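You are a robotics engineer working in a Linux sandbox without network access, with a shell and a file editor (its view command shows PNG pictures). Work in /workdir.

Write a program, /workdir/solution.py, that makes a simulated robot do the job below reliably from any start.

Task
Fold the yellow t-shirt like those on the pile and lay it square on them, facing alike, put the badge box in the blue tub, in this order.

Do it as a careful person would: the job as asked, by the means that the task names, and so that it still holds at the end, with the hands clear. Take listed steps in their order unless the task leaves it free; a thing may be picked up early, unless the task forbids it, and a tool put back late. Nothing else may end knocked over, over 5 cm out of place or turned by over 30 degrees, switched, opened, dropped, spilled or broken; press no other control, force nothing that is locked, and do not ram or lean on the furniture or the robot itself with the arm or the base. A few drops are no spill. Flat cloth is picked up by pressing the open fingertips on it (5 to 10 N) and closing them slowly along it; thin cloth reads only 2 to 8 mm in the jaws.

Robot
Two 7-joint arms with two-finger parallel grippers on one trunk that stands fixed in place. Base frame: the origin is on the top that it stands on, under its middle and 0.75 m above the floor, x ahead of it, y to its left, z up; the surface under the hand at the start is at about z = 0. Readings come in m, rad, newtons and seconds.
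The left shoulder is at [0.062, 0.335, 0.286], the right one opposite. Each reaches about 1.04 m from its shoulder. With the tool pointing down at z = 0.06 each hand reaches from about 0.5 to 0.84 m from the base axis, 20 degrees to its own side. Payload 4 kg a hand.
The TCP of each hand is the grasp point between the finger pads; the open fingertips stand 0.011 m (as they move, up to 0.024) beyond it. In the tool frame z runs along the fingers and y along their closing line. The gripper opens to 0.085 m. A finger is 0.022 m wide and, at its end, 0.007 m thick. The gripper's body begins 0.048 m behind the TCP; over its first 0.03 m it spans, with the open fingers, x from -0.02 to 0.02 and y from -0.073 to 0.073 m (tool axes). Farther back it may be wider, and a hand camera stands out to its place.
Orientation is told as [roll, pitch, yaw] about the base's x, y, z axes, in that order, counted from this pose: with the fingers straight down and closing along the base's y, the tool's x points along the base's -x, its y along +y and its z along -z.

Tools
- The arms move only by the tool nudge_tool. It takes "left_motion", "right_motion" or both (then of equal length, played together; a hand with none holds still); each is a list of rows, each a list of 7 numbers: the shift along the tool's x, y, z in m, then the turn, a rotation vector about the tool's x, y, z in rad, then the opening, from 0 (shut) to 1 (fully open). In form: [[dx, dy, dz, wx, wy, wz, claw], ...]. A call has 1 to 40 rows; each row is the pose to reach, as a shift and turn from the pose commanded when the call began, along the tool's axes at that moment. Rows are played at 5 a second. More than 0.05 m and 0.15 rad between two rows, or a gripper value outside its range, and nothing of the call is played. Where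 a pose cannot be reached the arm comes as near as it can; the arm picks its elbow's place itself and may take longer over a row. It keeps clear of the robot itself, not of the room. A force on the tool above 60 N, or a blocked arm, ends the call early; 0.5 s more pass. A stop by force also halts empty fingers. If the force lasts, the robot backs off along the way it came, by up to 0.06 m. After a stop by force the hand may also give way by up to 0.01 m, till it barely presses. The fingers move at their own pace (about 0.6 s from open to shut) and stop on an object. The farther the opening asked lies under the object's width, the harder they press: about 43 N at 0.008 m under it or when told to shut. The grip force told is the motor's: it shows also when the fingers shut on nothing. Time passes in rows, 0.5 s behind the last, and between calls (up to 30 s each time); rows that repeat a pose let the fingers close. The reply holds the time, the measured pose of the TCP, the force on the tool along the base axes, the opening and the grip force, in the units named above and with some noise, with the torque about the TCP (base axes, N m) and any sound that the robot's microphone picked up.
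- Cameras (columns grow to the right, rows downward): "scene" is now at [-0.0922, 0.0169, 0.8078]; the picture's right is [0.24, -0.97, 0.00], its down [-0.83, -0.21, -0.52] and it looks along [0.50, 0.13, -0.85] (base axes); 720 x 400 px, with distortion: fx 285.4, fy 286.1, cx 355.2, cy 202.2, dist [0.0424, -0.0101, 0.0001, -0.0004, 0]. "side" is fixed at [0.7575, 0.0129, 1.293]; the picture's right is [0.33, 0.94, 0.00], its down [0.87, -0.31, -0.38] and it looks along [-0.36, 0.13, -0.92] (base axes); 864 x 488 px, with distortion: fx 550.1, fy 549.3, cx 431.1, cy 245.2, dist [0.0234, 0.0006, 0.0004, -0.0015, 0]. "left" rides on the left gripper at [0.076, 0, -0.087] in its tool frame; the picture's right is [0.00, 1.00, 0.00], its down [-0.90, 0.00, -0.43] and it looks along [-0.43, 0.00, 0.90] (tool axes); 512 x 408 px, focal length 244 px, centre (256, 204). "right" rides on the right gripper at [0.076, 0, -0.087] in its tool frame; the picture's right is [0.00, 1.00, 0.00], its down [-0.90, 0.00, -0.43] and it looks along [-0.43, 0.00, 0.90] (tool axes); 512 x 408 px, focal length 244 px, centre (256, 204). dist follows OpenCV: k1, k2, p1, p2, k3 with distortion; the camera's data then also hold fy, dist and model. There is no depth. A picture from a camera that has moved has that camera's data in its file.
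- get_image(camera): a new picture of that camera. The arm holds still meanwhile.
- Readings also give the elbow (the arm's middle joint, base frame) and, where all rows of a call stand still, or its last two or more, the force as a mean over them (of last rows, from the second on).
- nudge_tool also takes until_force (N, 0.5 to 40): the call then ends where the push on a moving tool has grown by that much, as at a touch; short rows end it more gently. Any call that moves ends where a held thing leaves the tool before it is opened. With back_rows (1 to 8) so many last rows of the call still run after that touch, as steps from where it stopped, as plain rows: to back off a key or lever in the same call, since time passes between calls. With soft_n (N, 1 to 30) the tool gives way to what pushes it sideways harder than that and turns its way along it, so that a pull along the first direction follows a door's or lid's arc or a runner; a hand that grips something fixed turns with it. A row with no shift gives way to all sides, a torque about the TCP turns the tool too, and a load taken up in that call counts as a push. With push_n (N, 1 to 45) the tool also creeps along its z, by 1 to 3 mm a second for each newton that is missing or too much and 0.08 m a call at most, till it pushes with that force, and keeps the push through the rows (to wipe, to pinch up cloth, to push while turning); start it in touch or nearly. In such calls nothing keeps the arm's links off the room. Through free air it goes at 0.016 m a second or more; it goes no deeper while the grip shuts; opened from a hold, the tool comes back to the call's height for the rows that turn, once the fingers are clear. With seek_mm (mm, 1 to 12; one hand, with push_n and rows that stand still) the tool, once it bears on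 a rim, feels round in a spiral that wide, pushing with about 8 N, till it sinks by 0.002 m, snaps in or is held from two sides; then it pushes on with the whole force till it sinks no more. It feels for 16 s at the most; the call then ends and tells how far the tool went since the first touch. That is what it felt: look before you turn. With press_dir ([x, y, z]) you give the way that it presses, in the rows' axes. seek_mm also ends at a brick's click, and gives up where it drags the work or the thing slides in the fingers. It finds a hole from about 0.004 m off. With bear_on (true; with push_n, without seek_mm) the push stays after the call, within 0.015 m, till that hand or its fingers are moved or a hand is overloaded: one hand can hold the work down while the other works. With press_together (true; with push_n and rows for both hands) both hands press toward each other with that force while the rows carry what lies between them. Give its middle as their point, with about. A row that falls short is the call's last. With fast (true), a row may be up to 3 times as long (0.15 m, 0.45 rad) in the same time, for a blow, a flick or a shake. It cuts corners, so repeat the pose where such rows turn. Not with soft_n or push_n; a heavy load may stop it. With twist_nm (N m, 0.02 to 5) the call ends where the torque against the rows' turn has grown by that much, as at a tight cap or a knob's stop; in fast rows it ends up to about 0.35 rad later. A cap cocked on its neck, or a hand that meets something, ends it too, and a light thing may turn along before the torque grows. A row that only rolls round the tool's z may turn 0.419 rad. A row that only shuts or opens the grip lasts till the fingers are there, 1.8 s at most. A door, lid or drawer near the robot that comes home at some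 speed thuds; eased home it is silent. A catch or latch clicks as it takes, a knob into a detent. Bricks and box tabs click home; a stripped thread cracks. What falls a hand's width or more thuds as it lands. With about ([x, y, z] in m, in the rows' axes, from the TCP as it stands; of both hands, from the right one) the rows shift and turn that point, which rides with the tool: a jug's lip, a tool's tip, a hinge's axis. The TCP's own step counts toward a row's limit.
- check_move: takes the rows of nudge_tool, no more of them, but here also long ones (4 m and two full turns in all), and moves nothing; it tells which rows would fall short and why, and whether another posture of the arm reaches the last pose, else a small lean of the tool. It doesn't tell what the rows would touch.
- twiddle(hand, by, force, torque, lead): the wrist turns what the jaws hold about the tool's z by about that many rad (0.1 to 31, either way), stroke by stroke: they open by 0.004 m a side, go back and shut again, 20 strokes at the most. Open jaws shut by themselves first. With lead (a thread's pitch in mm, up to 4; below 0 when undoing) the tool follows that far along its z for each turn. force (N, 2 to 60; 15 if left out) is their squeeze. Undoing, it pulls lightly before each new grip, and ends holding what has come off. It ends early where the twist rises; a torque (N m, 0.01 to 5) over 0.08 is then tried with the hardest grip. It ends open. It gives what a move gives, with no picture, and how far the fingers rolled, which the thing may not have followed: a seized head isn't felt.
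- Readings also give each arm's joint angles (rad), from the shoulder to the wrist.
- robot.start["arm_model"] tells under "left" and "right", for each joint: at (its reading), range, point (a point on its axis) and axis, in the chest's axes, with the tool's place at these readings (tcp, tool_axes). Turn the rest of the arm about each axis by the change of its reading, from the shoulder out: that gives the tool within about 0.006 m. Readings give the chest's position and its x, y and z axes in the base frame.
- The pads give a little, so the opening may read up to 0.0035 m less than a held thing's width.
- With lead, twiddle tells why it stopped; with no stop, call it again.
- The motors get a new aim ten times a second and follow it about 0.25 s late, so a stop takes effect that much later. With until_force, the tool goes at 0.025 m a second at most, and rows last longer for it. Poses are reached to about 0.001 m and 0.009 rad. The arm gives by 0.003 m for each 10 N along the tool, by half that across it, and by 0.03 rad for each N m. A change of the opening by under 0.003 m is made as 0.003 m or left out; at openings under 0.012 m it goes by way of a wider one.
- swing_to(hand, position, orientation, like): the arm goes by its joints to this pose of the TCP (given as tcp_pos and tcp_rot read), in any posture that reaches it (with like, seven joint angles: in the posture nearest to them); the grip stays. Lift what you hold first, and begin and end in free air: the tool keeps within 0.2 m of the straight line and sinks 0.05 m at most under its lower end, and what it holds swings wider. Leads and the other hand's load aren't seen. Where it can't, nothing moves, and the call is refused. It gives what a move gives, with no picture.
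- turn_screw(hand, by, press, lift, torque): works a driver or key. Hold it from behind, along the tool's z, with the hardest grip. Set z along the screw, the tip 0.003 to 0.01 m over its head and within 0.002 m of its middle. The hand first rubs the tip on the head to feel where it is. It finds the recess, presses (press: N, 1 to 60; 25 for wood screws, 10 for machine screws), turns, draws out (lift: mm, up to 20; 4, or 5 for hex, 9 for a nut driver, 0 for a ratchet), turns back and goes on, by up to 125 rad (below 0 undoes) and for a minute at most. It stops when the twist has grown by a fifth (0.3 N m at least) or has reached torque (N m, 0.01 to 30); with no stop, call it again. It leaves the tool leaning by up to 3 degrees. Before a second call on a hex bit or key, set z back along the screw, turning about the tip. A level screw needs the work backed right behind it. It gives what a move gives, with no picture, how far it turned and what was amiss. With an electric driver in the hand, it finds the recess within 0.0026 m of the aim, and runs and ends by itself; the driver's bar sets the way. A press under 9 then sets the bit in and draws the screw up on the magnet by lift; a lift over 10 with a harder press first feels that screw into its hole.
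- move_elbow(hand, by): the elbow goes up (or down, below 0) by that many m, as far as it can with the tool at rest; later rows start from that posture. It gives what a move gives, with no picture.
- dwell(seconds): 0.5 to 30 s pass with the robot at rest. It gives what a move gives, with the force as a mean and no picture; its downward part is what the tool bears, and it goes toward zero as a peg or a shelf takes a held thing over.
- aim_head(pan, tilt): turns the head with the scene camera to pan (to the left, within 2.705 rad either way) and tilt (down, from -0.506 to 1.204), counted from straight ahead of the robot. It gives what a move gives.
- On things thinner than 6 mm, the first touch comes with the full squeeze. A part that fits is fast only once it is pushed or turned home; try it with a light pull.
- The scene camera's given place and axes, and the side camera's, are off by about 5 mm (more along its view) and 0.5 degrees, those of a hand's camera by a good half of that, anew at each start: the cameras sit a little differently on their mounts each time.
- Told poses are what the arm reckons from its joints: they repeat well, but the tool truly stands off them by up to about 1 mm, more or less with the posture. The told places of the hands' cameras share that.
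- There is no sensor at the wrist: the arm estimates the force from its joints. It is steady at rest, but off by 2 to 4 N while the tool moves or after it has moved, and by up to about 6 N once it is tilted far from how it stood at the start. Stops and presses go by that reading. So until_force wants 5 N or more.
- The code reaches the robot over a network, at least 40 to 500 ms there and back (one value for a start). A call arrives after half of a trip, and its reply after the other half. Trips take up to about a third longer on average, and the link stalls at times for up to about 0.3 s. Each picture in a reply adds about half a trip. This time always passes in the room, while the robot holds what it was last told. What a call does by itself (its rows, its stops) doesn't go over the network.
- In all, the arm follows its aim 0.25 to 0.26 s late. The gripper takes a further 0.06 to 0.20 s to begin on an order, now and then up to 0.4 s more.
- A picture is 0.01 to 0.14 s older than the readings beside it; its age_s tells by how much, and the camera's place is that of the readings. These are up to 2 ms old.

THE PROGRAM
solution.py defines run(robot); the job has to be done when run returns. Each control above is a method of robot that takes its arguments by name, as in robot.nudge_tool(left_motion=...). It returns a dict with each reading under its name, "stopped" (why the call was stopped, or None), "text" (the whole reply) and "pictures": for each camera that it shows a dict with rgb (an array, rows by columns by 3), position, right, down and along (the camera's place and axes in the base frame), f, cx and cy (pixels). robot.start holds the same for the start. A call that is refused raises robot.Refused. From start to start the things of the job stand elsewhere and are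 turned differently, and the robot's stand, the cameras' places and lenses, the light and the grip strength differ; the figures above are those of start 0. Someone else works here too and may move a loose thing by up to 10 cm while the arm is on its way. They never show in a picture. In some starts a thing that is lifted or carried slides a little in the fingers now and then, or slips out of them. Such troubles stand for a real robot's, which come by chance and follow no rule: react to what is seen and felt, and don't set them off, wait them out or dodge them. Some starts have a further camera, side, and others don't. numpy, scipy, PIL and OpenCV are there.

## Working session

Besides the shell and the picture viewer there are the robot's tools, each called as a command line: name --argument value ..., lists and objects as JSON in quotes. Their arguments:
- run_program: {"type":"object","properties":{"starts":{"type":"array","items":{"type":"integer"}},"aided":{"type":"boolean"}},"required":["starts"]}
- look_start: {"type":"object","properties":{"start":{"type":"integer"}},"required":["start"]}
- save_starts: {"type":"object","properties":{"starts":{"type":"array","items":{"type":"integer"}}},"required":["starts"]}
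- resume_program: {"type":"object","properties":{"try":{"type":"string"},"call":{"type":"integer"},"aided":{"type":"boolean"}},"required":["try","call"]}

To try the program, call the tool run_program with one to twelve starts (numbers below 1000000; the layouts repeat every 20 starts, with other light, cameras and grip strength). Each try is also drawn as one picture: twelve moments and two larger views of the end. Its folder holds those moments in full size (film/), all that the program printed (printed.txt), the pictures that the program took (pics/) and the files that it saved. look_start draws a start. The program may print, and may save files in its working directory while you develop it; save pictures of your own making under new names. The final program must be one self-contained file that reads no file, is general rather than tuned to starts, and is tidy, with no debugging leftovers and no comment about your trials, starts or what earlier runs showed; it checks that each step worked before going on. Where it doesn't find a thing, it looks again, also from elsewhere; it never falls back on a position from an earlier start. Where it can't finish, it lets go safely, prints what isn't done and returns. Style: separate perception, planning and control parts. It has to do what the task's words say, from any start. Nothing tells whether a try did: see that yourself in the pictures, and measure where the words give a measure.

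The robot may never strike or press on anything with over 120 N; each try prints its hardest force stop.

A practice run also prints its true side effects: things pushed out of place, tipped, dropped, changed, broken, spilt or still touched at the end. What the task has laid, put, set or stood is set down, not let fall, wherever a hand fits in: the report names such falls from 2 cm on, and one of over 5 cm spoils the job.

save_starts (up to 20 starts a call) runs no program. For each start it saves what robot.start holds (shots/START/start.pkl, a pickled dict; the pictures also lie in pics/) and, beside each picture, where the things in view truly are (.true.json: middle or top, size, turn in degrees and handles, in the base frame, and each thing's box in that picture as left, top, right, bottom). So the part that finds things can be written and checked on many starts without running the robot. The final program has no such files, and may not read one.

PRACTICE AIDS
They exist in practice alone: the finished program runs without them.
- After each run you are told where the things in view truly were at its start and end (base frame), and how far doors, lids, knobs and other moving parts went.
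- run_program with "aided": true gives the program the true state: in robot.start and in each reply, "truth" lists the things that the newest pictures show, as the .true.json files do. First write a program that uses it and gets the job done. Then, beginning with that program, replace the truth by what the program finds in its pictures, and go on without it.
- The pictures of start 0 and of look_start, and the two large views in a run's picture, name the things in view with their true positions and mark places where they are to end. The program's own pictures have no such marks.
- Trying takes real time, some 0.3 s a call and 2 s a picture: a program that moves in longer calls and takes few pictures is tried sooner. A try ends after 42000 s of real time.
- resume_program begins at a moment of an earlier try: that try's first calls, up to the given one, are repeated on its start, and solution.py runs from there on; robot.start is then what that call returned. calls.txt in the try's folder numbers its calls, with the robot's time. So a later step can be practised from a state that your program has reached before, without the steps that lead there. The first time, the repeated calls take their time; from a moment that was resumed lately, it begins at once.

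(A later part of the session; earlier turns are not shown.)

```bash
cd /workdir; cat src/a_head.py src/b_perception.py
```

```text
"""Fold the yellow t-shirt onto the pile, then put the badge box in the blue tub.

The shirt is lifted and regripped by its lowest point until it hangs from two opposite corners. It
is laid out flat with the print up, and its lower half is folded under. Then it is pinched along one
side fold and let down on the pile in a zigzag, which tucks both sides under. The basket, the pile's
board and the box's tray are slid aside as far as the work needs, and slid back afterwards.

Lengths are in m and angles in degrees, in the base frame, unless said otherwise.
"""
import cv2
import numpy as np
from scipy import ndimage
from scipy.optimize import least_squares, minimize
from scipy.spatial.transform import Rotation

# ================================================================ what is known beforehand

HANDS = ('left', 'right')
OTHER = {'left': 'right', 'right': 'left'}
SIDE = {'left': 1, 'right': -1}
SHOULDER = {hand: np.array([0.06, 0.33 * SIDE[hand], 0.286]) for hand in HANDS}
HEAD = np.array([-0.16, 0.0, 0.875])
FINGERS_DOWN = np.diag([-1.0, 1.0, -1.0])
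OPEN = 0.085
FINGER_WIDTH = 0.022
TIP = 0.024                     # shut fingertips beyond the TCP
CAMERA = np.array([0.076, 0.0, -0.111])     # a hand's camera in the tool's axes, from the fingertips
SIGHT = np.array([-0.2, 0.0, 1.0])          # the middle of what it sees past the fingers
UPPER_ARM, FOREARM, WRIST_TO_TIP = 0.421, 0.314, 0.334
WRIST_REACH = (0.30, 0.705)     # easy distances from shoulder to wrist
WRIST_BEND, WRIST_ROLL = 103.0, 150.0
ROW_TIME = 0.2

TABLE = np.array([[0.0, -0.44], [0.74, 0.92]])      # nearest right and farthest left corner
BASKET = (0.31, 0.24, 0.06)
BOARD = (0.39, 0.32, 0.006)     # under the pile
BOX = (0.075, 0.05, 0.03)
TRAY = (0.105, 0.085, 0.009)
TUB = (0.15, 0.11, 0.035)
FLOOR_THICKNESS = 0.004         # of the tray and the tub

# Points of the flat shirt are (u, v): u from the middle outward, v from the neck downward.
TOP_EDGE = np.array([(0.0, 0.02), (0.04, 0.016), (0.077, 0.001), (0.092, 0.013), (0.212, 0.063), (0.374, 0.17)])
HALF_SPAN, HALF_WIDTH, SHIRT_LENGTH = 0.374, 0.235, 0.68
PRINT_ZONE = np.array([[-0.1, 0.11], [0.1, 0.3]])


class Trouble(Exception):
    """A step did not work out."""


# ================================================================ geometry

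def norm(vector):
    return float(np.linalg.norm(vector))


def unit(vector):
    return np.asarray(vector, float) / (norm(vector) + 1e-12)


def heading(vector):
    return float(np.degrees(np.arctan2(vector[1], vector[0])))


def direction(angle):
    return np.array([np.cos(np.radians(angle)), np.sin(np.radians(angle))])


def wrap(angle, period=360.0):
    return (angle + period / 2) % period - period / 2


def at_height(points, z):
    points = np.asarray(points, float)[..., :2]
    return np.concatenate([points, np.full(points.shape[:-1] + (1,), float(z))], -1)


def grid(low, high, cell):
    """Points of a plane, indexed by their first and then their second coordinate."""
    return np.stack(np.meshgrid(*(np.arange(a, b, cell) for a, b in zip(low, high)), indexing='ij'), -1)


class Place:
    """A flat thing's own axes on the table: the first points to `angle`, the second to its left."""

    def __init__(self, x, y, angle):
        self.origin = np.array([x, y], float)
        self.angle = float(angle)
        self.axes = np.array([direction(angle), direction(angle + 90)])

    def world(self, points):
        return self.origin + np.asarray(points, float) @ self.axes

    def local(self, points):
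        return (np.asarray(points, float)[..., :2] - self.origin) @ self.axes.T


class Block(Place):
    """An upright box-shaped thing."""

    def __init__(self, x, y, angle, size, foot=0.0):
        super().__init__(x, y, angle)
        self.size = np.array(size, float)
        self.foot, self.top = foot, foot + size[2]

    def corners(self, margin=0.0):
        return self.world(np.array([(1, 1), (-1, 1), (-1, -1), (1, -1)]) * (self.size[:2] / 2 + margin))

    def vertices(self):
        return np.vstack([at_height(self.corners(), z) for z in (self.foot, self.top)])

    def covers(self, points, margin=0.0):
        return (abs(self.local(points)) < self.size[:2] / 2 + margin).all(-1)


def collar_place(pile):
    """The (u, v) axes of the pile's topmost shirt."""
    return Place(*pile.world((-pile.size[0] / 2, 0)), pile.angle - 90)


def top_edge(u):
    """The points of the shirt's neckline and shoulders at some u."""
    return np.stack([u, np.interp(np.abs(u), *TOP_EDGE.T)], -1)


# ================================================================ perception

CELL = 0.002
EDGE_DROP = 0.014               # the rounded edges of a folded shirt lie this far under its top


def yellowness(rgb):
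    r, g, b = np.moveaxis(rgb, -1, 0)
    return (np.minimum(r, g) - b) / (np.maximum(r, g) + 10) * (g < 1.1 * r)


def is_yellow(rgb):
    return yellowness(rgb) > 0.3


def inkiness(rgb):
    """From 0 on plain yellow cloth to 1 on its print."""
    yellow = yellowness(rgb)
    return np.clip(1.3 - 1.5 * yellow / np.median(yellow[yellow > 0.3]), 0, 1) if (yellow > 0.3).any() else 0 * yellow


def is_red(rgb):
    r, g, b = np.moveaxis(rgb, -1, 0)
    return (r > 1.7 * g + 8) & (r > 1.6 * b + 8) & (g - b < 0.3 * (r - b))


def is_blue(rgb):
    r, g, b = np.moveaxis(rgb, -1, 0)
    return (b > 1.6 * r + 5) & (b > 1.15 * g)


def largest_patch(mask, least=1):
    """The largest connected patch of a mask; empty if it has fewer than `least` cells."""
    labels, count = ndimage.label(mask)
    sizes = np.bincount(labels.ravel(), minlength=2)[1:]
    return labels == (1 + sizes.argmax() if count and sizes.max() >= least else -1)


class View:
    """A picture with its camera. `clear` tells the pixels that no limb hides.

    For a camera on a hand, `gap` is the opening of that hand's fingers.
    """

    def __init__(self, picture, limbs, gap=None):
        self.on_hand = gap is not None
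        self.rgb = cv2.GaussianBlur(np.asarray(picture['rgb'], np.float32), (0, 0), 0.7)
        self.position = np.array(picture['position'], float)
        self.axes = np.array([picture['right'], picture['down'], picture['along']], float)
        self.focal = np.array([picture['f'], picture.get('fy', picture['f'])], float)
        self.centre = np.array([picture['cx'], picture['cy']], float)
        self.distortion = np.array(picture.get('dist', np.zeros(5)), float)
        height, width = self.rgb.shape[:2]
        pixels = np.dstack(np.meshgrid(np.arange(1.5, width, 4), np.arange(1.5, height, 4)))
        flat = cv2.undistortPoints(((pixels - self.centre) / self.focal).reshape(-1, 1, 2), np.eye(3), self.distortion)
        across, down = np.moveaxis(flat.reshape(pixels.shape), -1, 0)
        rays = np.dstack([across, down, np.ones_like(down)]) @ self.axes
        rays /= np.linalg.norm(rays, axis=-1, keepdims=True)
        hidden = np.zeros(down.shape, bool)
        if self.on_hand:
            hidden = (down > 0.115) & ((abs(across) > 3.6 * gap - 0.03) | (down > 0.5))
        for a, b, radius in limbs:
            for offset in np.linspace(a, b, 12) - self.position:
                hidden |= rays @ offset > np.sqrt(max(offset @ offset - radius ** 2, 0))
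        self.clear = cv2.resize(np.uint8(~hidden), (width, height), interpolation=cv2.INTER_NEAREST)

    def project(self, points):
        local = (np.asarray(points, float) - self.position) @ self.axes.T
        x, y = np.moveaxis(np.clip(local[..., :2] / np.maximum(local[..., 2:], 1e-6), -20, 20), -1, 0)
        k1, k2, p1, p2, k3 = self.distortion
        square = np.minimum(x * x + y * y, 3.5)
        gain = 1 + square * (k1 + square * (k2 + square * k3))
        return np.stack([x * gain + 2 * p1 * x * y + p2 * (square + 2 * x * x),
                         y * gain + 2 * p2 * x * y + p1 * (square + 2 * y * y)], -1) * self.focal + self.centre

    def sample(self, points, image=None):
        """The picture's colours, or another image's values, at a two-dimensional array of points."""
        pixels = self.project(points).astype(np.float32)
        return cv2.remap(self.rgb if image is None else image, pixels, None, cv2.INTER_LINEAR)

    def sees(self, points):
        return self.sample(points, self.clear.astype(np.float32)) > 0.99

    def without(self, block):
        """The picture with a block blacked out."""
        corners = block.corners(0.012)
        rim = np.linspace(corners, np.roll(corners, 1, 0), 20).reshape(-1, 2)
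        points = np.vstack([at_height(rim, z) for z in (block.foot, block.top + 0.012)])
        points = points[(points - self.position) @ self.axes[2] > 0.05]
        if len(points) < 3:
            return self.rgb
        hull = cv2.convexHull(np.rint(self.project(points)).astype(np.int32))
        return cv2.fillPoly(self.rgb.copy(), [hull], (0, 0, 0))


# ---------------------------------------------------------------- rigid things

def find_block(view, colour, size, foot, zone):
    """Fit a block's silhouette to the largest patch of a colour within a zone of the table, or None."""
    points = grid(*zone, CELL)
    tops = at_height(points, foot + size[2])
    coloured = colour(view.sample(tops)) & view.sees(tops)
    closed = ndimage.binary_fill_holes(ndimage.binary_closing(np.pad(coloured, 6), iterations=5))[6:-6, 6:-6]
    patch = largest_patch(ndimage.binary_opening(closed, iterations=5), 0.3 * size[0] * size[1] / CELL ** 2)
    if not patch.any():
        return None
    patch = ndimage.binary_dilation(patch, iterations=3) & coloured
    hull = cv2.convexHull(points[patch].astype(np.float32))[:, 0]
    normals = direction(np.arange(0, 360, 5)).T
    extents = (hull @ normals.T).max(0) + CELL / 2

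    def misfit(p):
        rays = Block(*p[:3], size, foot).vertices() - view.position
        seen = view.position[:2] + rays[:, :2] * (foot + size[2] - view.position[2]) / rays[:, 2:]
        return (seen @ normals.T).max(0) - p[3] - extents     # p[3] allows for blur and round corners

    best = min((least_squares(misfit, [*hull.mean(0), angle, 0], loss='soft_l1', f_scale=0.002, x_scale='jac')
                for angle in (-60, 0, 60)), key=lambda result: result.cost)
    found = Block(*best.x[:2], wrap(best.x[2], 180), size, foot)
    whole = view.sees(at_height(found.corners(0.004), found.top)[None]).all()
    return found if whole and np.median(abs(best.fun)) < 0.004 and abs(best.x[3]) < 0.09 * size[0] else None


def find_rim(view, size, near, reach, angles):
    """The rectangular rim near a point along which the picture gets darker inward, or None."""
    cell = 0.003 if size[0] > 0.2 else 0.0015
    extent = reach + norm(size[:2]) / 2 + 0.01
    points = at_height(grid(near - extent, near + extent, cell), size[2])
    shade = np.log(view.sample(points).max(-1) + 10)
    slopes = [ndimage.gaussian_filter(shade, 1.0, order=order) for order in ((1, 0), (0, 1))]
    usable = ndimage.binary_erosion(view.sees(points), iterations=3) & ~ndimage.binary_dilation(
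        is_red(view.sample(points)) | is_yellow(view.sample(points)), iterations=3)
    steps = np.arange(-reach, reach + 1e-9, cell)
    first = int(round((extent - reach) / cell))
    best = (0.0, None)
    for angle in angles:
        corners = Block(0, 0, angle, size).corners(-cell)
        scores = []
        for a, b in zip(corners, np.roll(corners, -1, 0)):
            outward = unit(a + b)
            slope = (slopes[0] * outward[0] + slopes[1] * outward[1]) * usable
            edge = np.maximum(slope / (abs(slope) + 0.06), -0.1)
            cells = np.rint(np.linspace(0.88 * a + 0.12 * b, 0.12 * a + 0.88 * b, 20) / cell).astype(int) + first
            scores.append(np.mean([edge[i:i + len(steps), j:j + len(steps)] for i, j in cells], 0))
        score = np.mean(scores, 0)
        i, j = np.unravel_index(score.argmax(), score.shape)
        if score[i, j] > best[0]:
            best = (score[i, j], Block(near[0] + steps[i], near[1] + steps[j], angle, size))
    return best[1] if best[0] > 0.3 else None


def find_pile(view, zone, top):
    """The rectangle round the folded shirts, with its first axis from the collar to the fold, or None."""
    points = grid(*zone, CELL)
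    edges = at_height(points, top - EDGE_DROP)
    yellow = ndimage.binary_opening(is_yellow(view.sample(edges)) & view.sees(edges), iterations=3)
    patch = ndimage.binary_fill_holes(largest_patch(yellow, 0.04 / CELL ** 2))
    if not patch.any():
        return None
    centre, sides, angle = cv2.minAreaRect(points[patch].astype(np.float32))
    pile = Block(*centre, angle + 90 * (sides[1] > sides[0]), (max(sides) + CELL, min(sides) + CELL, top))
    whole = view.sees(at_height(pile.corners(0.004), top - EDGE_DROP)[None]).all()
    marks = find_marks(view, pile)
    if not whole or marks is None or patch.sum() * CELL ** 2 < 0.8 * sides[0] * sides[1]:
        return None
    lettering, stripe = pile.local(marks)
    return Block(*centre, wrap(pile.angle + 180 * (stripe[0] < lettering[0])), pile.size)


def find_marks(view, pile):
    """The middles of the topmost print and of the red stripe under its lettering, or None."""
    points = pile.world(grid(-0.36 * pile.size[:2], 0.36 * pile.size[:2], CELL))
    colours = view.sample(at_height(points, pile.top))
    ink = ndimage.binary_opening(~is_yellow(colours))
    stripe = largest_patch(colours[..., 0] > 1.9 * colours[..., 1], 10)
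    return np.array([points[ink].mean(0), points[stripe].mean(0)]) if ink.any() and stripe.any() else None


def read_print(view, pile):
    """The ink on the pile's topmost shirt, over the cells of PRINT_ZONE."""
    return inkiness(view.sample(at_height(collar_place(pile).world(grid(*PRINT_ZONE, CELL)), pile.top)))


# ---------------------------------------------------------------- the hanging shirt

def hanging_cloth(view, grip, pile):
    """The points that look like cloth on the upright plane through a grip that faces the camera."""
    across = direction(heading(grip - view.position) + 90)
    plane = grid((-0.25, 0.04), (0.25, grip[2]), 0.003)
    points = np.dstack([grip[:2] + plane[..., :1] * across, plane[..., 1]])
    return points[largest_patch(ndimage.binary_opening(is_yellow(view.sample(points, view.without(pile)))), 60)]


def lowest_part(cloth, rise):
    """The middle of the lowest lobe of hanging cloth, `rise` above its end."""
    end = cloth[cloth[:, 2] < cloth[:, 2].min() + 0.004].mean(0)
    level = cloth[abs(cloth[:, 2] - end[2] - rise) < 0.004]
    apart = np.linalg.norm(level - end, axis=1)
    return level[apart < apart.min() + 0.012].mean(0)


def hanging_tip(level_view, head_view, grip, pile, rise, depth):
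    """Where to grip the lowest lobe, `rise` above its end, or None.

    A level view gives the line to it and the head a stretch of that line. The point of this stretch
    is taken that is nearest to `depth` beyond the plumb line of the grip.
    """
    cloth = hanging_cloth(level_view, grip, pile)
    if not len(cloth):
        return None
    spot = lowest_part(cloth, rise)
    sight = unit(spot - level_view.position)
    depths = np.arange(-0.14, 0.14, 0.002)
    colours = head_view.without(pile)
    for slack in (0.0, 0.01, 0.025):
        hits = is_yellow(head_view.sample(spot + np.outer(depths, sight)[None] + (0, 0, slack), colours))
        stretch = depths[largest_patch(hits[0], 4)]
        if len(stretch):
            margin = min(0.024, np.ptp(stretch) / 2)
            return spot + sight * np.clip(depth, stretch[0] + margin, stretch[-1] - margin)
    return None


def shows_print(view, stance):
    """Whether a shirt that hangs from its shoulders at a stance has its print toward a camera."""
    plane = grid((-0.1, -0.3), (0.1, -0.03), 0.003)
    points = np.dstack([stance[:2] + plane[..., :1] * direction(stance[3]), stance[2] + plane[..., 1]])
    yellow = is_yellow(view.sample(points))
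    ink = ndimage.binary_fill_holes(yellow) & ~yellow & view.sees(points)
    return ink.sum() * 0.003 ** 2 > 0.001


# ---------------------------------------------------------------- the lying shirt

class Cloth:
    """The shirt as seen from above, each spot taken from the best view of it; `pile` is left out."""

    def __init__(self, views, pile, height=0.004):
        self.points = grid(*TABLE, CELL)
        points = at_height(self.points, height)
        colours = np.zeros(points.shape, np.float32)
        coarseness = np.full(points.shape[:2], np.inf)
        for view in views:
            distance = np.linalg.norm(points - view.position, axis=-1) * (1 if view.on_hand else 10)
            better = view.sees(points) & (distance < coarseness)
            colours[better] = view.sample(points, view.without(pile) if pile else None)[better]
            coarseness[better] = distance[better]
        self.seen = np.isfinite(coarseness)
        yellow = ndimage.binary_opening(is_yellow(colours), iterations=2)
        self.mask = ndimage.binary_fill_holes(largest_patch(yellow, 0.004 / CELL ** 2))
        self.area = self.mask.sum() * CELL ** 2
        bare = np.pad(self.seen & ~self.mask, 1)
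        self.outside_by = CELL * (ndimage.distance_transform_edt(~self.mask)
                                  - ndimage.distance_transform_edt(~bare)[1:-1, 1:-1])
        self.ink = np.float32(inkiness(colours) * (self.mask & self.seen & (self.outside_by < -0.01)))

    @staticmethod
    def _read(layer, points):
        cells = (np.atleast_2d(points) - TABLE[0]) / CELL
        return ndimage.map_coordinates(layer, np.moveaxis(cells, -1, 0), output=float, order=1, mode='nearest')

    def distance(self, points):
        """How far points lie outside the cloth; negative on it."""
        return self._read(self.outside_by, points)

    def thickest_spot(self):
        return self.points.reshape(-1, 2)[ndimage.distance_transform_edt(self.mask).argmax()]

    def edge(self, point, outward, reach=0.06):
        """Where the cloth ends on the way outward through a point."""
        line = point + np.outer(np.arange(reach, -reach, -0.001), outward)
        return line[np.argmax(np.r_[self.distance(line)[:-1] < 0, True])]

    def find_neck(self):
        """The shirt's place by the outline of its neck and shoulders, or None."""
        line = top_edge(np.linspace(-0.13, 0.13, 27))

        def misfits(origins, angle):
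            on, under = (origins[..., None, :] + Place(0, 0, angle).world(part - top_edge(0.0))
                         for part in (line, line[::3] + (0, 0.03)))
            return np.concatenate([self.distance(on), np.maximum(self.distance(under) + 0.015, 0),
                                   0.02 * (1 - self._read(self.seen.view(np.uint8), on))], -1)

        rim = self.points[self.mask & (self.outside_by > -1.5 * CELL)][::2]
        if not len(rim):
            return None
        angles = np.arange(0, 360, 5)
        costs = np.array([np.linalg.norm(misfits(rim, angle), axis=-1) for angle in angles])
        best = min((least_squares(lambda p: misfits(p[:2], p[2]), [*rim[costs[i].argmin()], angles[i]],
                                  x_scale=(1, 1, 500)) for i in costs.min(1).argsort()[:8]), key=lambda fit: fit.cost)
        self.neck_misfit = norm(best.fun) / np.sqrt(len(line))
        return Place(*Place(*best.x).world(-top_edge(0.0)), wrap(best.x[2])) if self.neck_misfit < 0.0035 else None

    def find_hem(self, toward):
        """The shirt's place by its hem, which is the cloth's end toward some heading, or None."""
        points = self.points[self.mask]
        if not len(points):
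            return None
        left, right = (points[(points @ direction(toward + turn)).argmax()] for turn in (45, -45))
        if not 0.8 < norm(right - left) / (2 * HALF_WIDTH) < 1.1:
            return None
        rough = Place(*(left + right) / 2, heading(right - left))
        left, right = (self.edge(rough.world((u, 0)), rough.axes[1], 0.04) for u in (-0.16, 0.16))
        hem = Place(*(left + right) / 2, heading(right - left))
        return Place(*hem.world((0, -SHIRT_LENGTH)), hem.angle) if abs(wrap(hem.angle + 90 - toward)) < 25 else None

    def find_print(self, ink):
        """The shirt's place by its print, whose ink is given, or None."""
        middle = PRINT_ZONE.mean(0)
        cells = grid(*PRINT_ZONE, CELL) - middle
        centred = np.float32(ink - ink.mean())

        def peak(angle):
            turn = cv2.getRotationMatrix2D(tuple((np.array(ink.shape[::-1]) - 1) / 2), float(angle), 1.0)
            scores = cv2.filter2D(self.ink, -1, cv2.warpAffine(centred, turn, ink.shape[::-1]))
            return scores.max(), *self.points.reshape(-1, 2)[scores.argmax()], angle

        def unlikeness(p):
            seen = self._read(self.ink, Place(*p).world(cells))
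            return 1 - unit((seen - seen.mean()).ravel()) @ unit(centred.ravel())

        start = np.array(max(map(peak, range(0, 360, 8)))[1:])
        best = minimize(unlikeness, start, method='Nelder-Mead',
                        options={'initial_simplex': start + np.vstack([np.zeros(3), np.diag([0.004, 0.004, 3])]),
                                 'xatol': 0.1, 'fatol': 1e-4})
        self.print_misfit = best.fun
        return Place(*Place(*best.x).world(-middle), wrap(best.x[2])) if best.fun < 0.5 else None


def fold_misfits(cloth, place, length):
    """By how much the cloth reaches beyond the line of the cross fold, on both sides of the chest."""
    return np.array([place.local(cloth.edge(place.world((u, length)), place.axes[1], 0.1))[1] - length
                     for u in (-0.12, 0.12)])


def is_halved(cloth, place, pile):
    """Whether the shirt lies with its chest flat and its cross fold where the pile's shirts have theirs."""
    length = pile.size[0]
    chest = place.world(grid((-0.15, 0.055), (0.15, length - 0.03), 0.01))
    return (abs(fold_misfits(cloth, place, length)).max() < 0.025 and abs(wrap(place.angle)) < 25
            and (cloth.distance(chest) < 0).mean() > 0.98)


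def lies_square(cloth, place, pile):
    """Whether the shirt on the pile has its print over the pile's print, and nothing sticks out."""
    target, middle = collar_place(pile), PRINT_ZONE.mean(0)
    offset = abs(target.local(place.world(middle)) - middle).max()
    overhang = (abs(pile.local(cloth.points[cloth.mask])) - pile.size[:2] / 2).max()
    return offset < 0.02 and abs(wrap(place.angle - target.angle)) < 7 and overhang < 0.025
```

```bash
cd /workdir; cat src/c_planning.py src/d_control.py; cat dev/b1.py; cat build.sh
```

```text
# ================================================================ planning
# A waypoint holds the place of the shut fingertips, the azimuth that the fingers point to, their
# dip below level, their roll, and the gap between the jaws. With no roll the jaws close along a
# level line and the camera is on top or on the far side. Yaw is where the camera's side points
# when the tool is set upright; the jaws close across it.

PINCH_GAP = 0.045
EDGE_GRIP = 0.018               # how far inside the cloth's edge a finger's middle is set
ELBOWS_OUT = 40.0               # how far the tools lean apart when one hand is behind the other
TRAILING = 35.0                 # how far they lean over while they tuck a flap under


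def tool_axes(azimuth, dip, roll):
    a, d = np.radians([azimuth, dip])
    z = np.array([np.cos(d) * np.cos(a), np.cos(d) * np.sin(a), -np.sin(d)])
    x = np.array([np.sin(d) * np.cos(a), np.sin(d) * np.sin(a), np.cos(d)])
    return np.stack([x, np.cross(z, x), z], 1) @ Rotation.from_rotvec([0, 0, np.radians(roll)]).as_matrix()


def tip_shortfall(gap):
    """How far the fingertips stand back from their shut place at this gap."""
    return float(np.interp(gap, [0.013, 0.029, 0.042, 0.059, 0.072, 0.085], [0, 0.0004, 0.002, 0.005, 0.0083, 0.013]))


def outward(hand, point):
    return heading(np.asarray(point)[:2] - SHOULDER[hand][:2])


def steepest_dip(hand, point, azimuth, lean=125.0, wish=90.0):
    """The dip nearest to a wish that keeps the wrist in easy reach, and by how much that fails."""
    dips = np.arange(90 - lean, 90.1 + min(lean, 35), 0.5)
    d = np.radians(dips)
    fingers = np.c_[np.outer(np.cos(d), direction(azimuth)), -np.sin(d)]
    wrists = np.asarray(point) - WRIST_TO_TIP * fingers - SHOULDER[hand]
    reach = np.linalg.norm(wrists, axis=1)
    level = np.linalg.norm(wrists[:, :2], axis=1)
    at_wrist = np.arccos(np.clip((reach ** 2 + FOREARM ** 2 - UPPER_ARM ** 2) / (2 * reach * FOREARM), -1, 1))
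    slope = np.arctan2(wrists[:, 2], level) - at_wrist
    forearms = np.c_[wrists[:, :2] * (np.cos(slope) / level)[:, None], np.sin(slope)]
    bend = np.degrees(np.arccos(np.clip((forearms * fingers).sum(1), -1, 1)))
    excess = (np.maximum(np.maximum(reach - WRIST_REACH[1], WRIST_REACH[0] - reach), 0)
              + 0.0035 * np.maximum(bend - WRIST_BEND, 0))
    best = np.argmin(excess * 1e5 + abs(dips - wish))
    return float(dips[best]), float(excess[best])


def upright(hand, point, yaw=None, gap=0.0, aside=0.0):
    """The waypoint at a point with the tool as upright as the arm allows.

    With `aside`, up to 1, the tool leans toward the arm's own side, to leave room for the other arm.
    """
    azimuth = outward(hand, point)
    azimuth += aside * (-90 * SIDE[hand] - azimuth) / 2
    roll = 0.0 if yaw is None else np.clip(azimuth - yaw, -WRIST_ROLL, WRIST_ROLL)
    return np.array([*point, azimuth, steepest_dip(hand, point, azimuth, wish=90 - aside * ELBOWS_OUT)[0], roll, gap])


def shifted(waypoint, by=(0, 0, 0), gap=None):
    return np.r_[waypoint[:3] + by, waypoint[3:6], waypoint[6] if gap is None else gap]


def leaning(waypoint, azimuth, lean, share):
    """The waypoint with its fingers turned some share of the way to a lean toward an azimuth."""
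    if not share:
        return waypoint
    level = (1 - share) * tool_axes(*waypoint[3:6])[:2, 2] + share * np.sin(np.radians(lean)) * direction(azimuth)
    return np.r_[waypoint[:3], heading(level), np.degrees(np.arccos(norm(level))),
                 waypoint[5] + heading(level) - waypoint[3], waypoint[6]]


def easy_yaw(hand, point, yaw, turn=0.0):
    """Of a yaw and its opposite, the one that needs less roll halfway through a coming turn."""
    easiest = outward(hand, point) - turn / 2
    return easiest + wrap(yaw - easiest, 180)


def viewpoint(hand, point, height, yaw=None):
    """The waypoint at a height from which a hand's camera has a point of the table in full sight."""
    def miss(spot):
        waypoint = upright(hand, at_height(spot, height), yaw)
        axes = tool_axes(*waypoint[3:6])
        camera, sight = waypoint[:3] + axes @ CAMERA, axes @ SIGHT
        cramped = max(0.29 - norm(spot - SHOULDER[hand][:2]), 0)
        return norm(point - (camera - sight * camera[2] / sight[2])[:2]) + 10 * cramped

    best = np.asarray(point, float)
    for step in (0.08, 0.08, 0.04, 0.02, 0.01):
        best = min(best + grid((-step, -step), (1.5 * step, 1.5 * step), step).reshape(-1, 2), key=miss)
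    return upright(hand, at_height(best, height), yaw, OPEN)


def touching(hand, point, yaw, gap):
    """The waypoint with both open fingertips just on a level point, as near to a yaw as reach allows."""
    for turn in sorted(range(-90, 91, 10), key=abs):
        azimuth = easy_yaw(hand, point, yaw + turn)
        dip, excess = steepest_dip(hand, point, azimuth, lean=25.0)
        if excess < 0.008:
            fingers = tool_axes(azimuth, dip, 0)[:, 2]
            edge = (0, 0, FINGER_WIDTH / 2 * abs(np.cos(np.radians(dip))))
            return np.array([*(point + tip_shortfall(gap) * fingers + edge), azimuth, dip, azimuth - yaw - turn, gap])
    raise Trouble('a spot on the table is out of reach')


def resample(keys, rows, calm):
    """One key a row along straight legs. `calm` rows are averaged, so hanging cloth does not swing."""
    times = np.r_[0, np.cumsum(rows)]
    count = max(1, int(np.ceil(times[-1] - 1e-6)))
    track = np.array([np.interp(np.linspace(0, times[-1], count + 1)[1:], times, column) for column in keys.T]).T
    padded = np.vstack([keys[:1]] * (calm - 1) + [track] + [keys[-1:]] * (calm - 1))
    return np.array([padded[i:i + calm].mean(0) for i in range(count + calm - 1)])


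class Hold:
    """Two hands that keep a line of cloth taut.

    A stance is the line's middle and its heading from the right hand to the left one. A fifth number,
    up to 1, makes the fingers point to the left of that line. `twist` is each tool's yaw from the heading.
    """

    def __init__(self, waypoints):
        left, right = waypoints['left'], waypoints['right']
        self.stance = np.r_[(left[:3] + right[:3]) / 2, wrap(heading(left - right) - 90) + 90]
        self.span = norm((left - right)[:2])
        self.twist = {hand: waypoints[hand][3] - waypoints[hand][5] - self.stance[3] for hand in HANDS}

    def waypoints(self, stance):
        *middle, line, trail = np.r_[stance, 0][:5]
        half = np.r_[direction(line), 0] * self.span / 2
        aside = direction(line)[0] ** 2 * min(middle[2] / 0.3, 1)
        return {hand: leaning(upright(hand, middle + SIDE[hand] * half, line + self.twist[hand], 0.0, aside),
                              line + 90, TRAILING, trail) for hand in HANDS}

    def tracks(self, stances, speed, calm):
        keys = np.array([np.r_[stance, 0][:5] for stance in (self.stance, *stances)])
        steps = np.diff(keys, axis=0)
        travel = np.linalg.norm(steps[:, :3], axis=1) + abs(np.radians(steps[:, 3])) * max(self.span / 2, 0.25)
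        rows = [self.waypoints(stance) for stance in resample(keys, travel / (speed * ROW_TIME) + 1e-6, calm)]
        return {hand: np.array([row[hand] for row in rows]) for hand in HANDS}


def hanging_pose(hand, z):
    """Where one hand holds the shirt up, in sight of the head and in reach of the other hand."""
    point, azimuth = (0.60, 0.08 * SIDE[hand], z), -45.0 * SIDE[hand]
    return np.array([*point, azimuth, steepest_dip(hand, point, azimuth)[0], 0.0, 0.0])


def reaching_in(hand, point, back, gap):
    """The level pose, camera down and some way back from a point, in which a hand takes hanging cloth."""
    azimuth = -65.0 * SIDE[hand]
    return np.array([*(point - back * np.r_[direction(azimuth), 0]), azimuth, 0.0, -180.0 * SIDE[hand], gap])


def wheel(start, end, riser):
    """Legs that turn the line between two grips over, without slack or strain; `riser` goes up."""
    sinker = OTHER[riser]
    lines = [pose[riser][:3] - pose[sinker][:3] for pose in (start, end)]
    angles = [np.arctan2(line[1] * SIDE[riser], -line[2]) for line in lines]
    legs = []
    for share in np.linspace(0, 1, 5)[1:]:
        leg = {hand: start[hand] + share * (end[hand] - start[hand]) for hand in HANDS}
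        middle = (leg[riser][:3] + leg[sinker][:3]) / 2
        angle = np.interp(share, (0, 1), angles)
        half = np.interp(share, (0, 1), [norm(line[1:]) / 2 for line in lines])
        for hand, sign in ((riser, 1), (sinker, -1)):
            leg[hand][1:3] = middle[1:] + sign * half * np.array([np.sin(angle) * SIDE[riser], -np.cos(angle)])
            leg[hand][4] = min(leg[hand][4], steepest_dip(hand, leg[hand][:3], leg[hand][3])[0])
        legs.append(leg)
    return legs


def shoulder_spots(cloth, place):
    """Where to pinch the shoulders: as far apart as their edges lie flat and free."""
    spots = []
    for side in (1, -1):
        edge = top_edge(side * np.arange(0.1, 0.23, 0.005))
        flat = edge[np.cumprod(abs(cloth.distance(place.world(edge))) < 0.01) > 0]
        u = side * max(abs(flat[:, 0]).max(initial=0) - 0.035, 0.11)
        spots.append(cloth.edge(place.world(top_edge(u)), -place.axes[1], 0.02)
                     + (EDGE_GRIP + PINCH_GAP / 2) * place.axes[1])
    return spots


def seam_spots(cloth, place, v):
    """Where to pinch the side seams at some v."""
    return [cloth.edge(place.world((side * HALF_WIDTH, v)), side * place.axes[0], 0.09) - side * EDGE_GRIP * place.axes[0]
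            for side in (1, -1)]


def fold_line_pinches(spots, goal):
    """For each hand its spot and yaw, to gather a ridge along the line between two spots.

    `goal` is the heading that the hold is going to have.
    """
    right, left = sorted(spots, key=lambda spot: spot[1])
    line = heading(left - right)
    return {hand: (spot, easy_yaw(hand, spot, line, goal - line)) for hand, spot in (('left', left), ('right', right))}


def zigzag(pile, grips):
    """Stances that let the half-folded shirt down on the pile with both sides tucked under.

    `grips` are the two pinches in the shirt's own coordinates. The long side hangs lowest: its sleeve
    lands first and is laid out to the pile's edge, then the hands come back over it.
    """
    target = collar_place(pile)
    u, v = np.mean(grips, 0)
    edge = pile.size[1] / 2
    hanging = u + HALF_SPAN
    path = [(HALF_SPAN - 2 * edge, hanging + 0.03, 0), (HALF_SPAN - 2 * edge, hanging, 0), (-edge - 0.01, u + edge - 0.045, 0),
            (0.0, u - 0.02, 1), (edge - 0.03, 0.03, 1), (edge - 0.02, 0.022, 1)]
    return [np.r_[target.world((across, v)), pile.top + height, wrap(pile.angle - 90) + 90, trail]
            for across, height, trail in path]

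# ================================================================ control

class Rig:
    """Both arms and the head, driven through waypoints."""

    def __init__(self, robot):
        self.robot = robot
        self.state = robot.start
        self.now = {}
        for hand in HANDS:
            self.now[hand] = np.array([0, 0, 0, 0, 90, 180, min(self.gap(hand), OPEN)], float)
            self._adopt_measured(hand)

    def _order(self, control, **arguments):
        try:
            self.state = control(**arguments)
        except self.robot.Refused as refusal:
            raise Trouble(f'the robot refused a move ({refusal})') from refusal

    def gap(self, hand):
        return float(self.state[hand + '_width'])

    def holds_cloth(self, hand):
        return self.now[hand][6] == 0 and self.gap(hand) > 0.0003

    def force(self, hand):
        return np.array(self.state[hand + '_force'], float)

    def tip(self, hand):
        return self.now[hand][:3].copy()

    def _measured(self, hand):
        axes = Rotation.from_euler('xyz', self.state[hand + '_tcp_rot']).as_matrix() @ FINGERS_DOWN
        return np.array(self.state[hand + '_tcp_pos']) + TIP * axes[:, 2], axes

    def _adopt_measured(self, hand):
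        tip, axes = self._measured(hand)
        guess = self.now[hand][3:6].copy()

        def misfit(angles):
            return np.r_[Rotation.from_matrix(axes.T @ tool_axes(*angles)).as_rotvec(), 5e-4 * (angles - guess)]

        self.now[hand] = np.r_[tip, least_squares(misfit, guess).x, self.now[hand][6]]

    def swing(self, hand, waypoint):
        """Go to a waypoint by the joints, into the posture with the elbow up."""
        axes = tool_axes(*waypoint[3:6])
        self._order(self.robot.swing_to, hand=hand, position=(waypoint[:3] - TIP * axes[:, 2]).tolist(),
                    orientation=Rotation.from_matrix(axes @ FINGERS_DOWN).as_euler('xyz').tolist(),
                    like=[-float(np.radians(waypoint[3])) * SIDE[hand], 0.3, 0.0, 1.5, 0.0, 1.3, 0.0])
        self.now[hand] = np.r_[waypoint[:6], self.now[hand][6]]
        self._adopt_measured(hand)

    def unwind(self, hand, waypoint):
        """Swing to a waypoint, or to one near it if the robot finds no way there."""
        for shift in ((0, 0, 0), (0, 0, -0.06), (-0.06, 0, -0.03), (-0.03, -0.08, -0.03)):
            try:
                return self.swing(hand, upright(hand, waypoint[:3] + shift))
            except Trouble as trouble:
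                print(f'Trying again: {trouble}.')
        raise Trouble(f'the {hand} arm cannot be unwound')

    def settle(self, goals):
        """Go to waypoints with empty hands, and straighten an arm that has wound itself up."""
        self.hop(goals)
        for hand, waypoint in goals.items():
            joints = self.state[hand + '_joint angles']
            if joints[1] < -0.1 or max(abs(joints[2]), abs(joints[4])) > 1.3:
                self.unwind(hand, waypoint)
                self.hop({hand: waypoint})

    def _rows(self, hand, track):
        """Rows for nudge_tool, and whether they are too long for plain rows."""
        track = np.vstack([self.now[hand], track])
        axes = np.array([tool_axes(*waypoint[3:6]) for waypoint in track])
        tcps = track[:, :3] - TIP * axes[:, :, 2]
        turns = Rotation.from_matrix(axes[0].T @ axes)
        too_long = (np.linalg.norm(np.diff(tcps, axis=0), axis=1).max() > 0.049
                    or (turns[:-1].inv() * turns[1:]).magnitude().max() > 0.145)
        rows = np.c_[(tcps - tcps[0]) @ axes[0], turns.as_rotvec(), np.clip(track[:, 6] / OPEN, 0, 1)]
        return rows[1:].tolist(), bool(too_long)

    def _split_sharp_turns(self, tracks):
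        """The tracks with rows put in wherever one row would turn a tool too far."""
        full = {hand: np.vstack([self.now[hand], track]) for hand, track in tracks.items()}
        turns = [Rotation.from_matrix([tool_axes(*waypoint[3:6]) for waypoint in track]) for track in full.values()]
        parts = np.ceil(np.max([(r[:-1].inv() * r[1:]).magnitude() for r in turns], 0) / 0.36 + 1e-9)
        return {hand: resample(track, parts, 1) for hand, track in full.items()}

    def play(self, tracks, **options):
        """Play one waypoint a row; tell whether the hands arrived. Options go to nudge_tool."""
        tracks = self._split_sharp_turns(tracks)
        for first in range(0, len(next(iter(tracks.values()))), 40):
            arguments = dict(options)
            for hand, track in tracks.items():
                arguments[hand + '_motion'], too_long = self._rows(hand, track[first:first + 40])
                if too_long:
                    arguments['fast'] = True
            self._order(self.robot.nudge_tool, **arguments)
            arrived = not self.state['stopped']
            for hand, track in tracks.items():
                self.now[hand] = track[first:first + 40][-1].copy()
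                tip, axes = self._measured(hand)
                askew = Rotation.from_matrix(axes.T @ tool_axes(*self.now[hand][3:6])).magnitude()
                arrived = arrived and norm(tip - self.tip(hand)) < 0.015 and askew < 0.08
            for hand in tracks:
                astray = norm(self._measured(hand)[0] - self.tip(hand)) > 0.003 and norm(self.force(hand)) < 4
                if options or astray or not arrived:
                    self._adopt_measured(hand)
            if not arrived:
                return False
        return True

    def try_move(self, *legs, speed=0.4, calm=1, **options):
        """Play legs in turn. A leg maps hands to waypoints and may set its 'speed' and least 'rows'."""
        hands = [hand for hand in HANDS if any(hand in leg for leg in legs)]
        keys, rows = [np.array([self.now[hand] for hand in hands])], []
        for leg in legs:
            keys.append(np.array([leg.get(hand, last) for hand, last in zip(hands, keys[-1])]))
            step = keys[-1] - keys[-2]
            turn = abs(np.c_[step[:, 3:6], step[:, 3] - step[:, 5]]).max()
            travel = np.linalg.norm(step[:, :3], axis=1).max() / (leg.get('speed', speed) * ROW_TIME)
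            rows.append(np.ceil(max(leg.get('rows', 1), travel, turn / 16) - 1e-6))
        track = resample(np.reshape(keys, (len(keys), -1)), rows, calm)
        return self.play({hand: track[:, 7 * i:7 * i + 7] for i, hand in enumerate(hands)}, **options)

    def move(self, *legs, **options):
        if not self.try_move(*legs, **options):
            raise Trouble('an arm did not get to its place')

    def hop(self, goals, *legs, clearance=0.11):
        """Go to waypoints by way of a safe height, then play further legs."""
        def raised(waypoints):
            return {hand: shifted(waypoints[hand], (0, 0, max(clearance - waypoints[hand][2], 0))) for hand in goals}

        route = [leg for leg, end in ((raised(self.now), self.now), (raised(goals), goals))
                 if any(end[hand][2] < clearance - 0.005 for hand in goals)]
        self.move(*route, goals, *legs)

    def carry(self, hold, *stances, speed=0.3, calm=6):
        """Take a two-handed hold through stances, easing in from the tools' present poses."""
        tracks = hold.tracks(stances, speed, calm)
        for hand, track in tracks.items():
            fade = np.linspace(1, 0, min(len(track), 8) + 1)[1:, None]
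            track[:len(fade), :6] += fade * (self.now[hand] - hold.waypoints(hold.stance)[hand])[:6]
        hold.stance = np.array(stances[-1], float)
        for _ in range(3):
            if self.play(tracks):
                return
            if not all(self.holds_cloth(hand) and norm(self.force(hand)) < 15 for hand in HANDS):
                break
            reached = sum(np.linalg.norm(tracks[hand][:, :3] - self.tip(hand), axis=1) for hand in HANDS).argmin()
            tracks = {hand: track[min(reached + 1, len(track) - 1):] for hand, track in tracks.items()}
        raise Trouble('the hands did not get to their place with the shirt')

    def withdraw(self):
        """Take the open hands up and aside."""
        self.hop({hand: upright(hand, (0.42, 0.35 * SIDE[hand], 0.35), gap=OPEN) for hand in HANDS})

    def _limbs(self, camera):
        """Capsules round the parts of the arms that may stand in a camera's way."""
        limbs = []
        for hand in HANDS:
            if hand != camera:
                tip, axes = self._measured(hand)
                elbow, wrist = np.array(self.state[hand + '_elbow']), tip - WRIST_TO_TIP * axes[:, 2]
                palm = tip - 0.11 * axes[:, 2]
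                limbs += [(at_height(SHOULDER[hand], 0), SHOULDER[hand], 0.06), (SHOULDER[hand], elbow, 0.075),
                          (elbow, wrist, 0.07), (wrist, palm, 0.06), (palm, palm + 0.08 * axes[:, 0], 0.06),
                          (palm, tip - 0.02 * axes[:, 2], 0.04 + self.gap(hand) / 2)]
        return limbs

    def look(self, camera):
        picture = self.robot.get_image(camera=camera)['pictures'][camera]
        return View(picture, self._limbs(camera), self.gap(camera) if camera in HANDS else None)

    def aim_head(self, point):
        offset = np.asarray(point, float) - HEAD
        self._order(self.robot.aim_head, pan=float(np.arctan2(offset[1], offset[0])),
                    tilt=float(np.arctan2(-offset[2], norm(offset[:2]))))


for _n in ('pick_up', 'find_tip', 'take_tip', 'hand_over', 'take_corners', 'check_on_pile', 'look_closely'): trace(Folder, _n)
trace(Folder, 'pinch', ('left', 'right'))
for _n in ('lay_doubled', 'spread', 'fold_in_half', 'lay_on_pile'): trace(Folder, _n, ('side',))
for _n in ('survey', 'find_basket', 'find_pile', 'find_box', 'find_tray', 'find_tub', 'slide_basket', 'slide_board', 'slide_tray', 'put_box_in_tub'): trace(Desk, _n)
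for _n in ('is_halved', 'hanging_tip', 'shows_print', 'lies_square', 'fold_misfits', 'shoulder_spots', 'seam_spots'): trace(None, _n)
_carry = Rig.carry
def _c(self, hold, *st, **k):
    _carry(self, hold, *st, **k); log('   stance', hold.stance, round(hold.span, 3))
    if st[-1][2] > 0.2: PX.snap('side', *(['scene'] if st[-1][0] < .7 else []))
Rig.carry = _c
_pd = Folder.put_down
def _put_down(self):
    log('PUT DOWN'); PX.snap('scene', 'side'); _pd(self)
Folder.put_down = _put_down
_ns = Folder.next_step
def _nx(self):
    global RIG; RIG = self.rig
    save_state(self); log(f'> [{PX.n}] t={PX.t} next_step'); return _ns(self)
Folder.next_step = _nx
_sq = lies_square
def lies_square(cloth, place, pile):
    t = collar_place(pile); m = PRINT_ZONE.mean(0); L = pile.local(cloth.points[cloth.mask])
    log('  SQUARE offset', t.local(place.world(m)) - m, 'angle', round(wrap(place.angle - t.angle), 1), 'low', L.min(0) + pile.size[:2] / 2, 'high', L.max(0) - pile.size[:2] / 2, _sq(cloth, place, pile))
    PX.snap('side', 'scene')
    try:
        for p, h, yaw in (((0, -.08), .2, 90.), ((.12, 0), .2, 0.)):
            RIG.hop({'left': viewpoint('left', pile.origin + p, h, yaw)}); PX.snap('left')
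    except Trouble as e: log('LOOK TROUBLE', e)
    return True
_rel = Folder.release
def _release(self, *hands):
    if self.tried[-1:] == ['lay on pile']: PX.snap('left', 'right', 'side')
    _rel(self, *hands)
Folder.release = _release
trace(Cloth, 'find_hem')
def dev_run(robot): _run(robot)
#!/bin/bash
# build.sh            -> final solution.py
# build.sh MIN file   -> dev build with watchdog
cd /workdir
if [ $# -eq 0 ]; then cat src/?_*.py > solution.py
else m=$1; shift; { cat src/?_*.py; echo; echo "DEADLINE = $(( $(date +%s) + m*60 ))"; cat dev/tail.py "$@"; } > solution.py; fi
python3 -m py_compile solution.py && echo built $(date) $(wc -l < solution.py)
```

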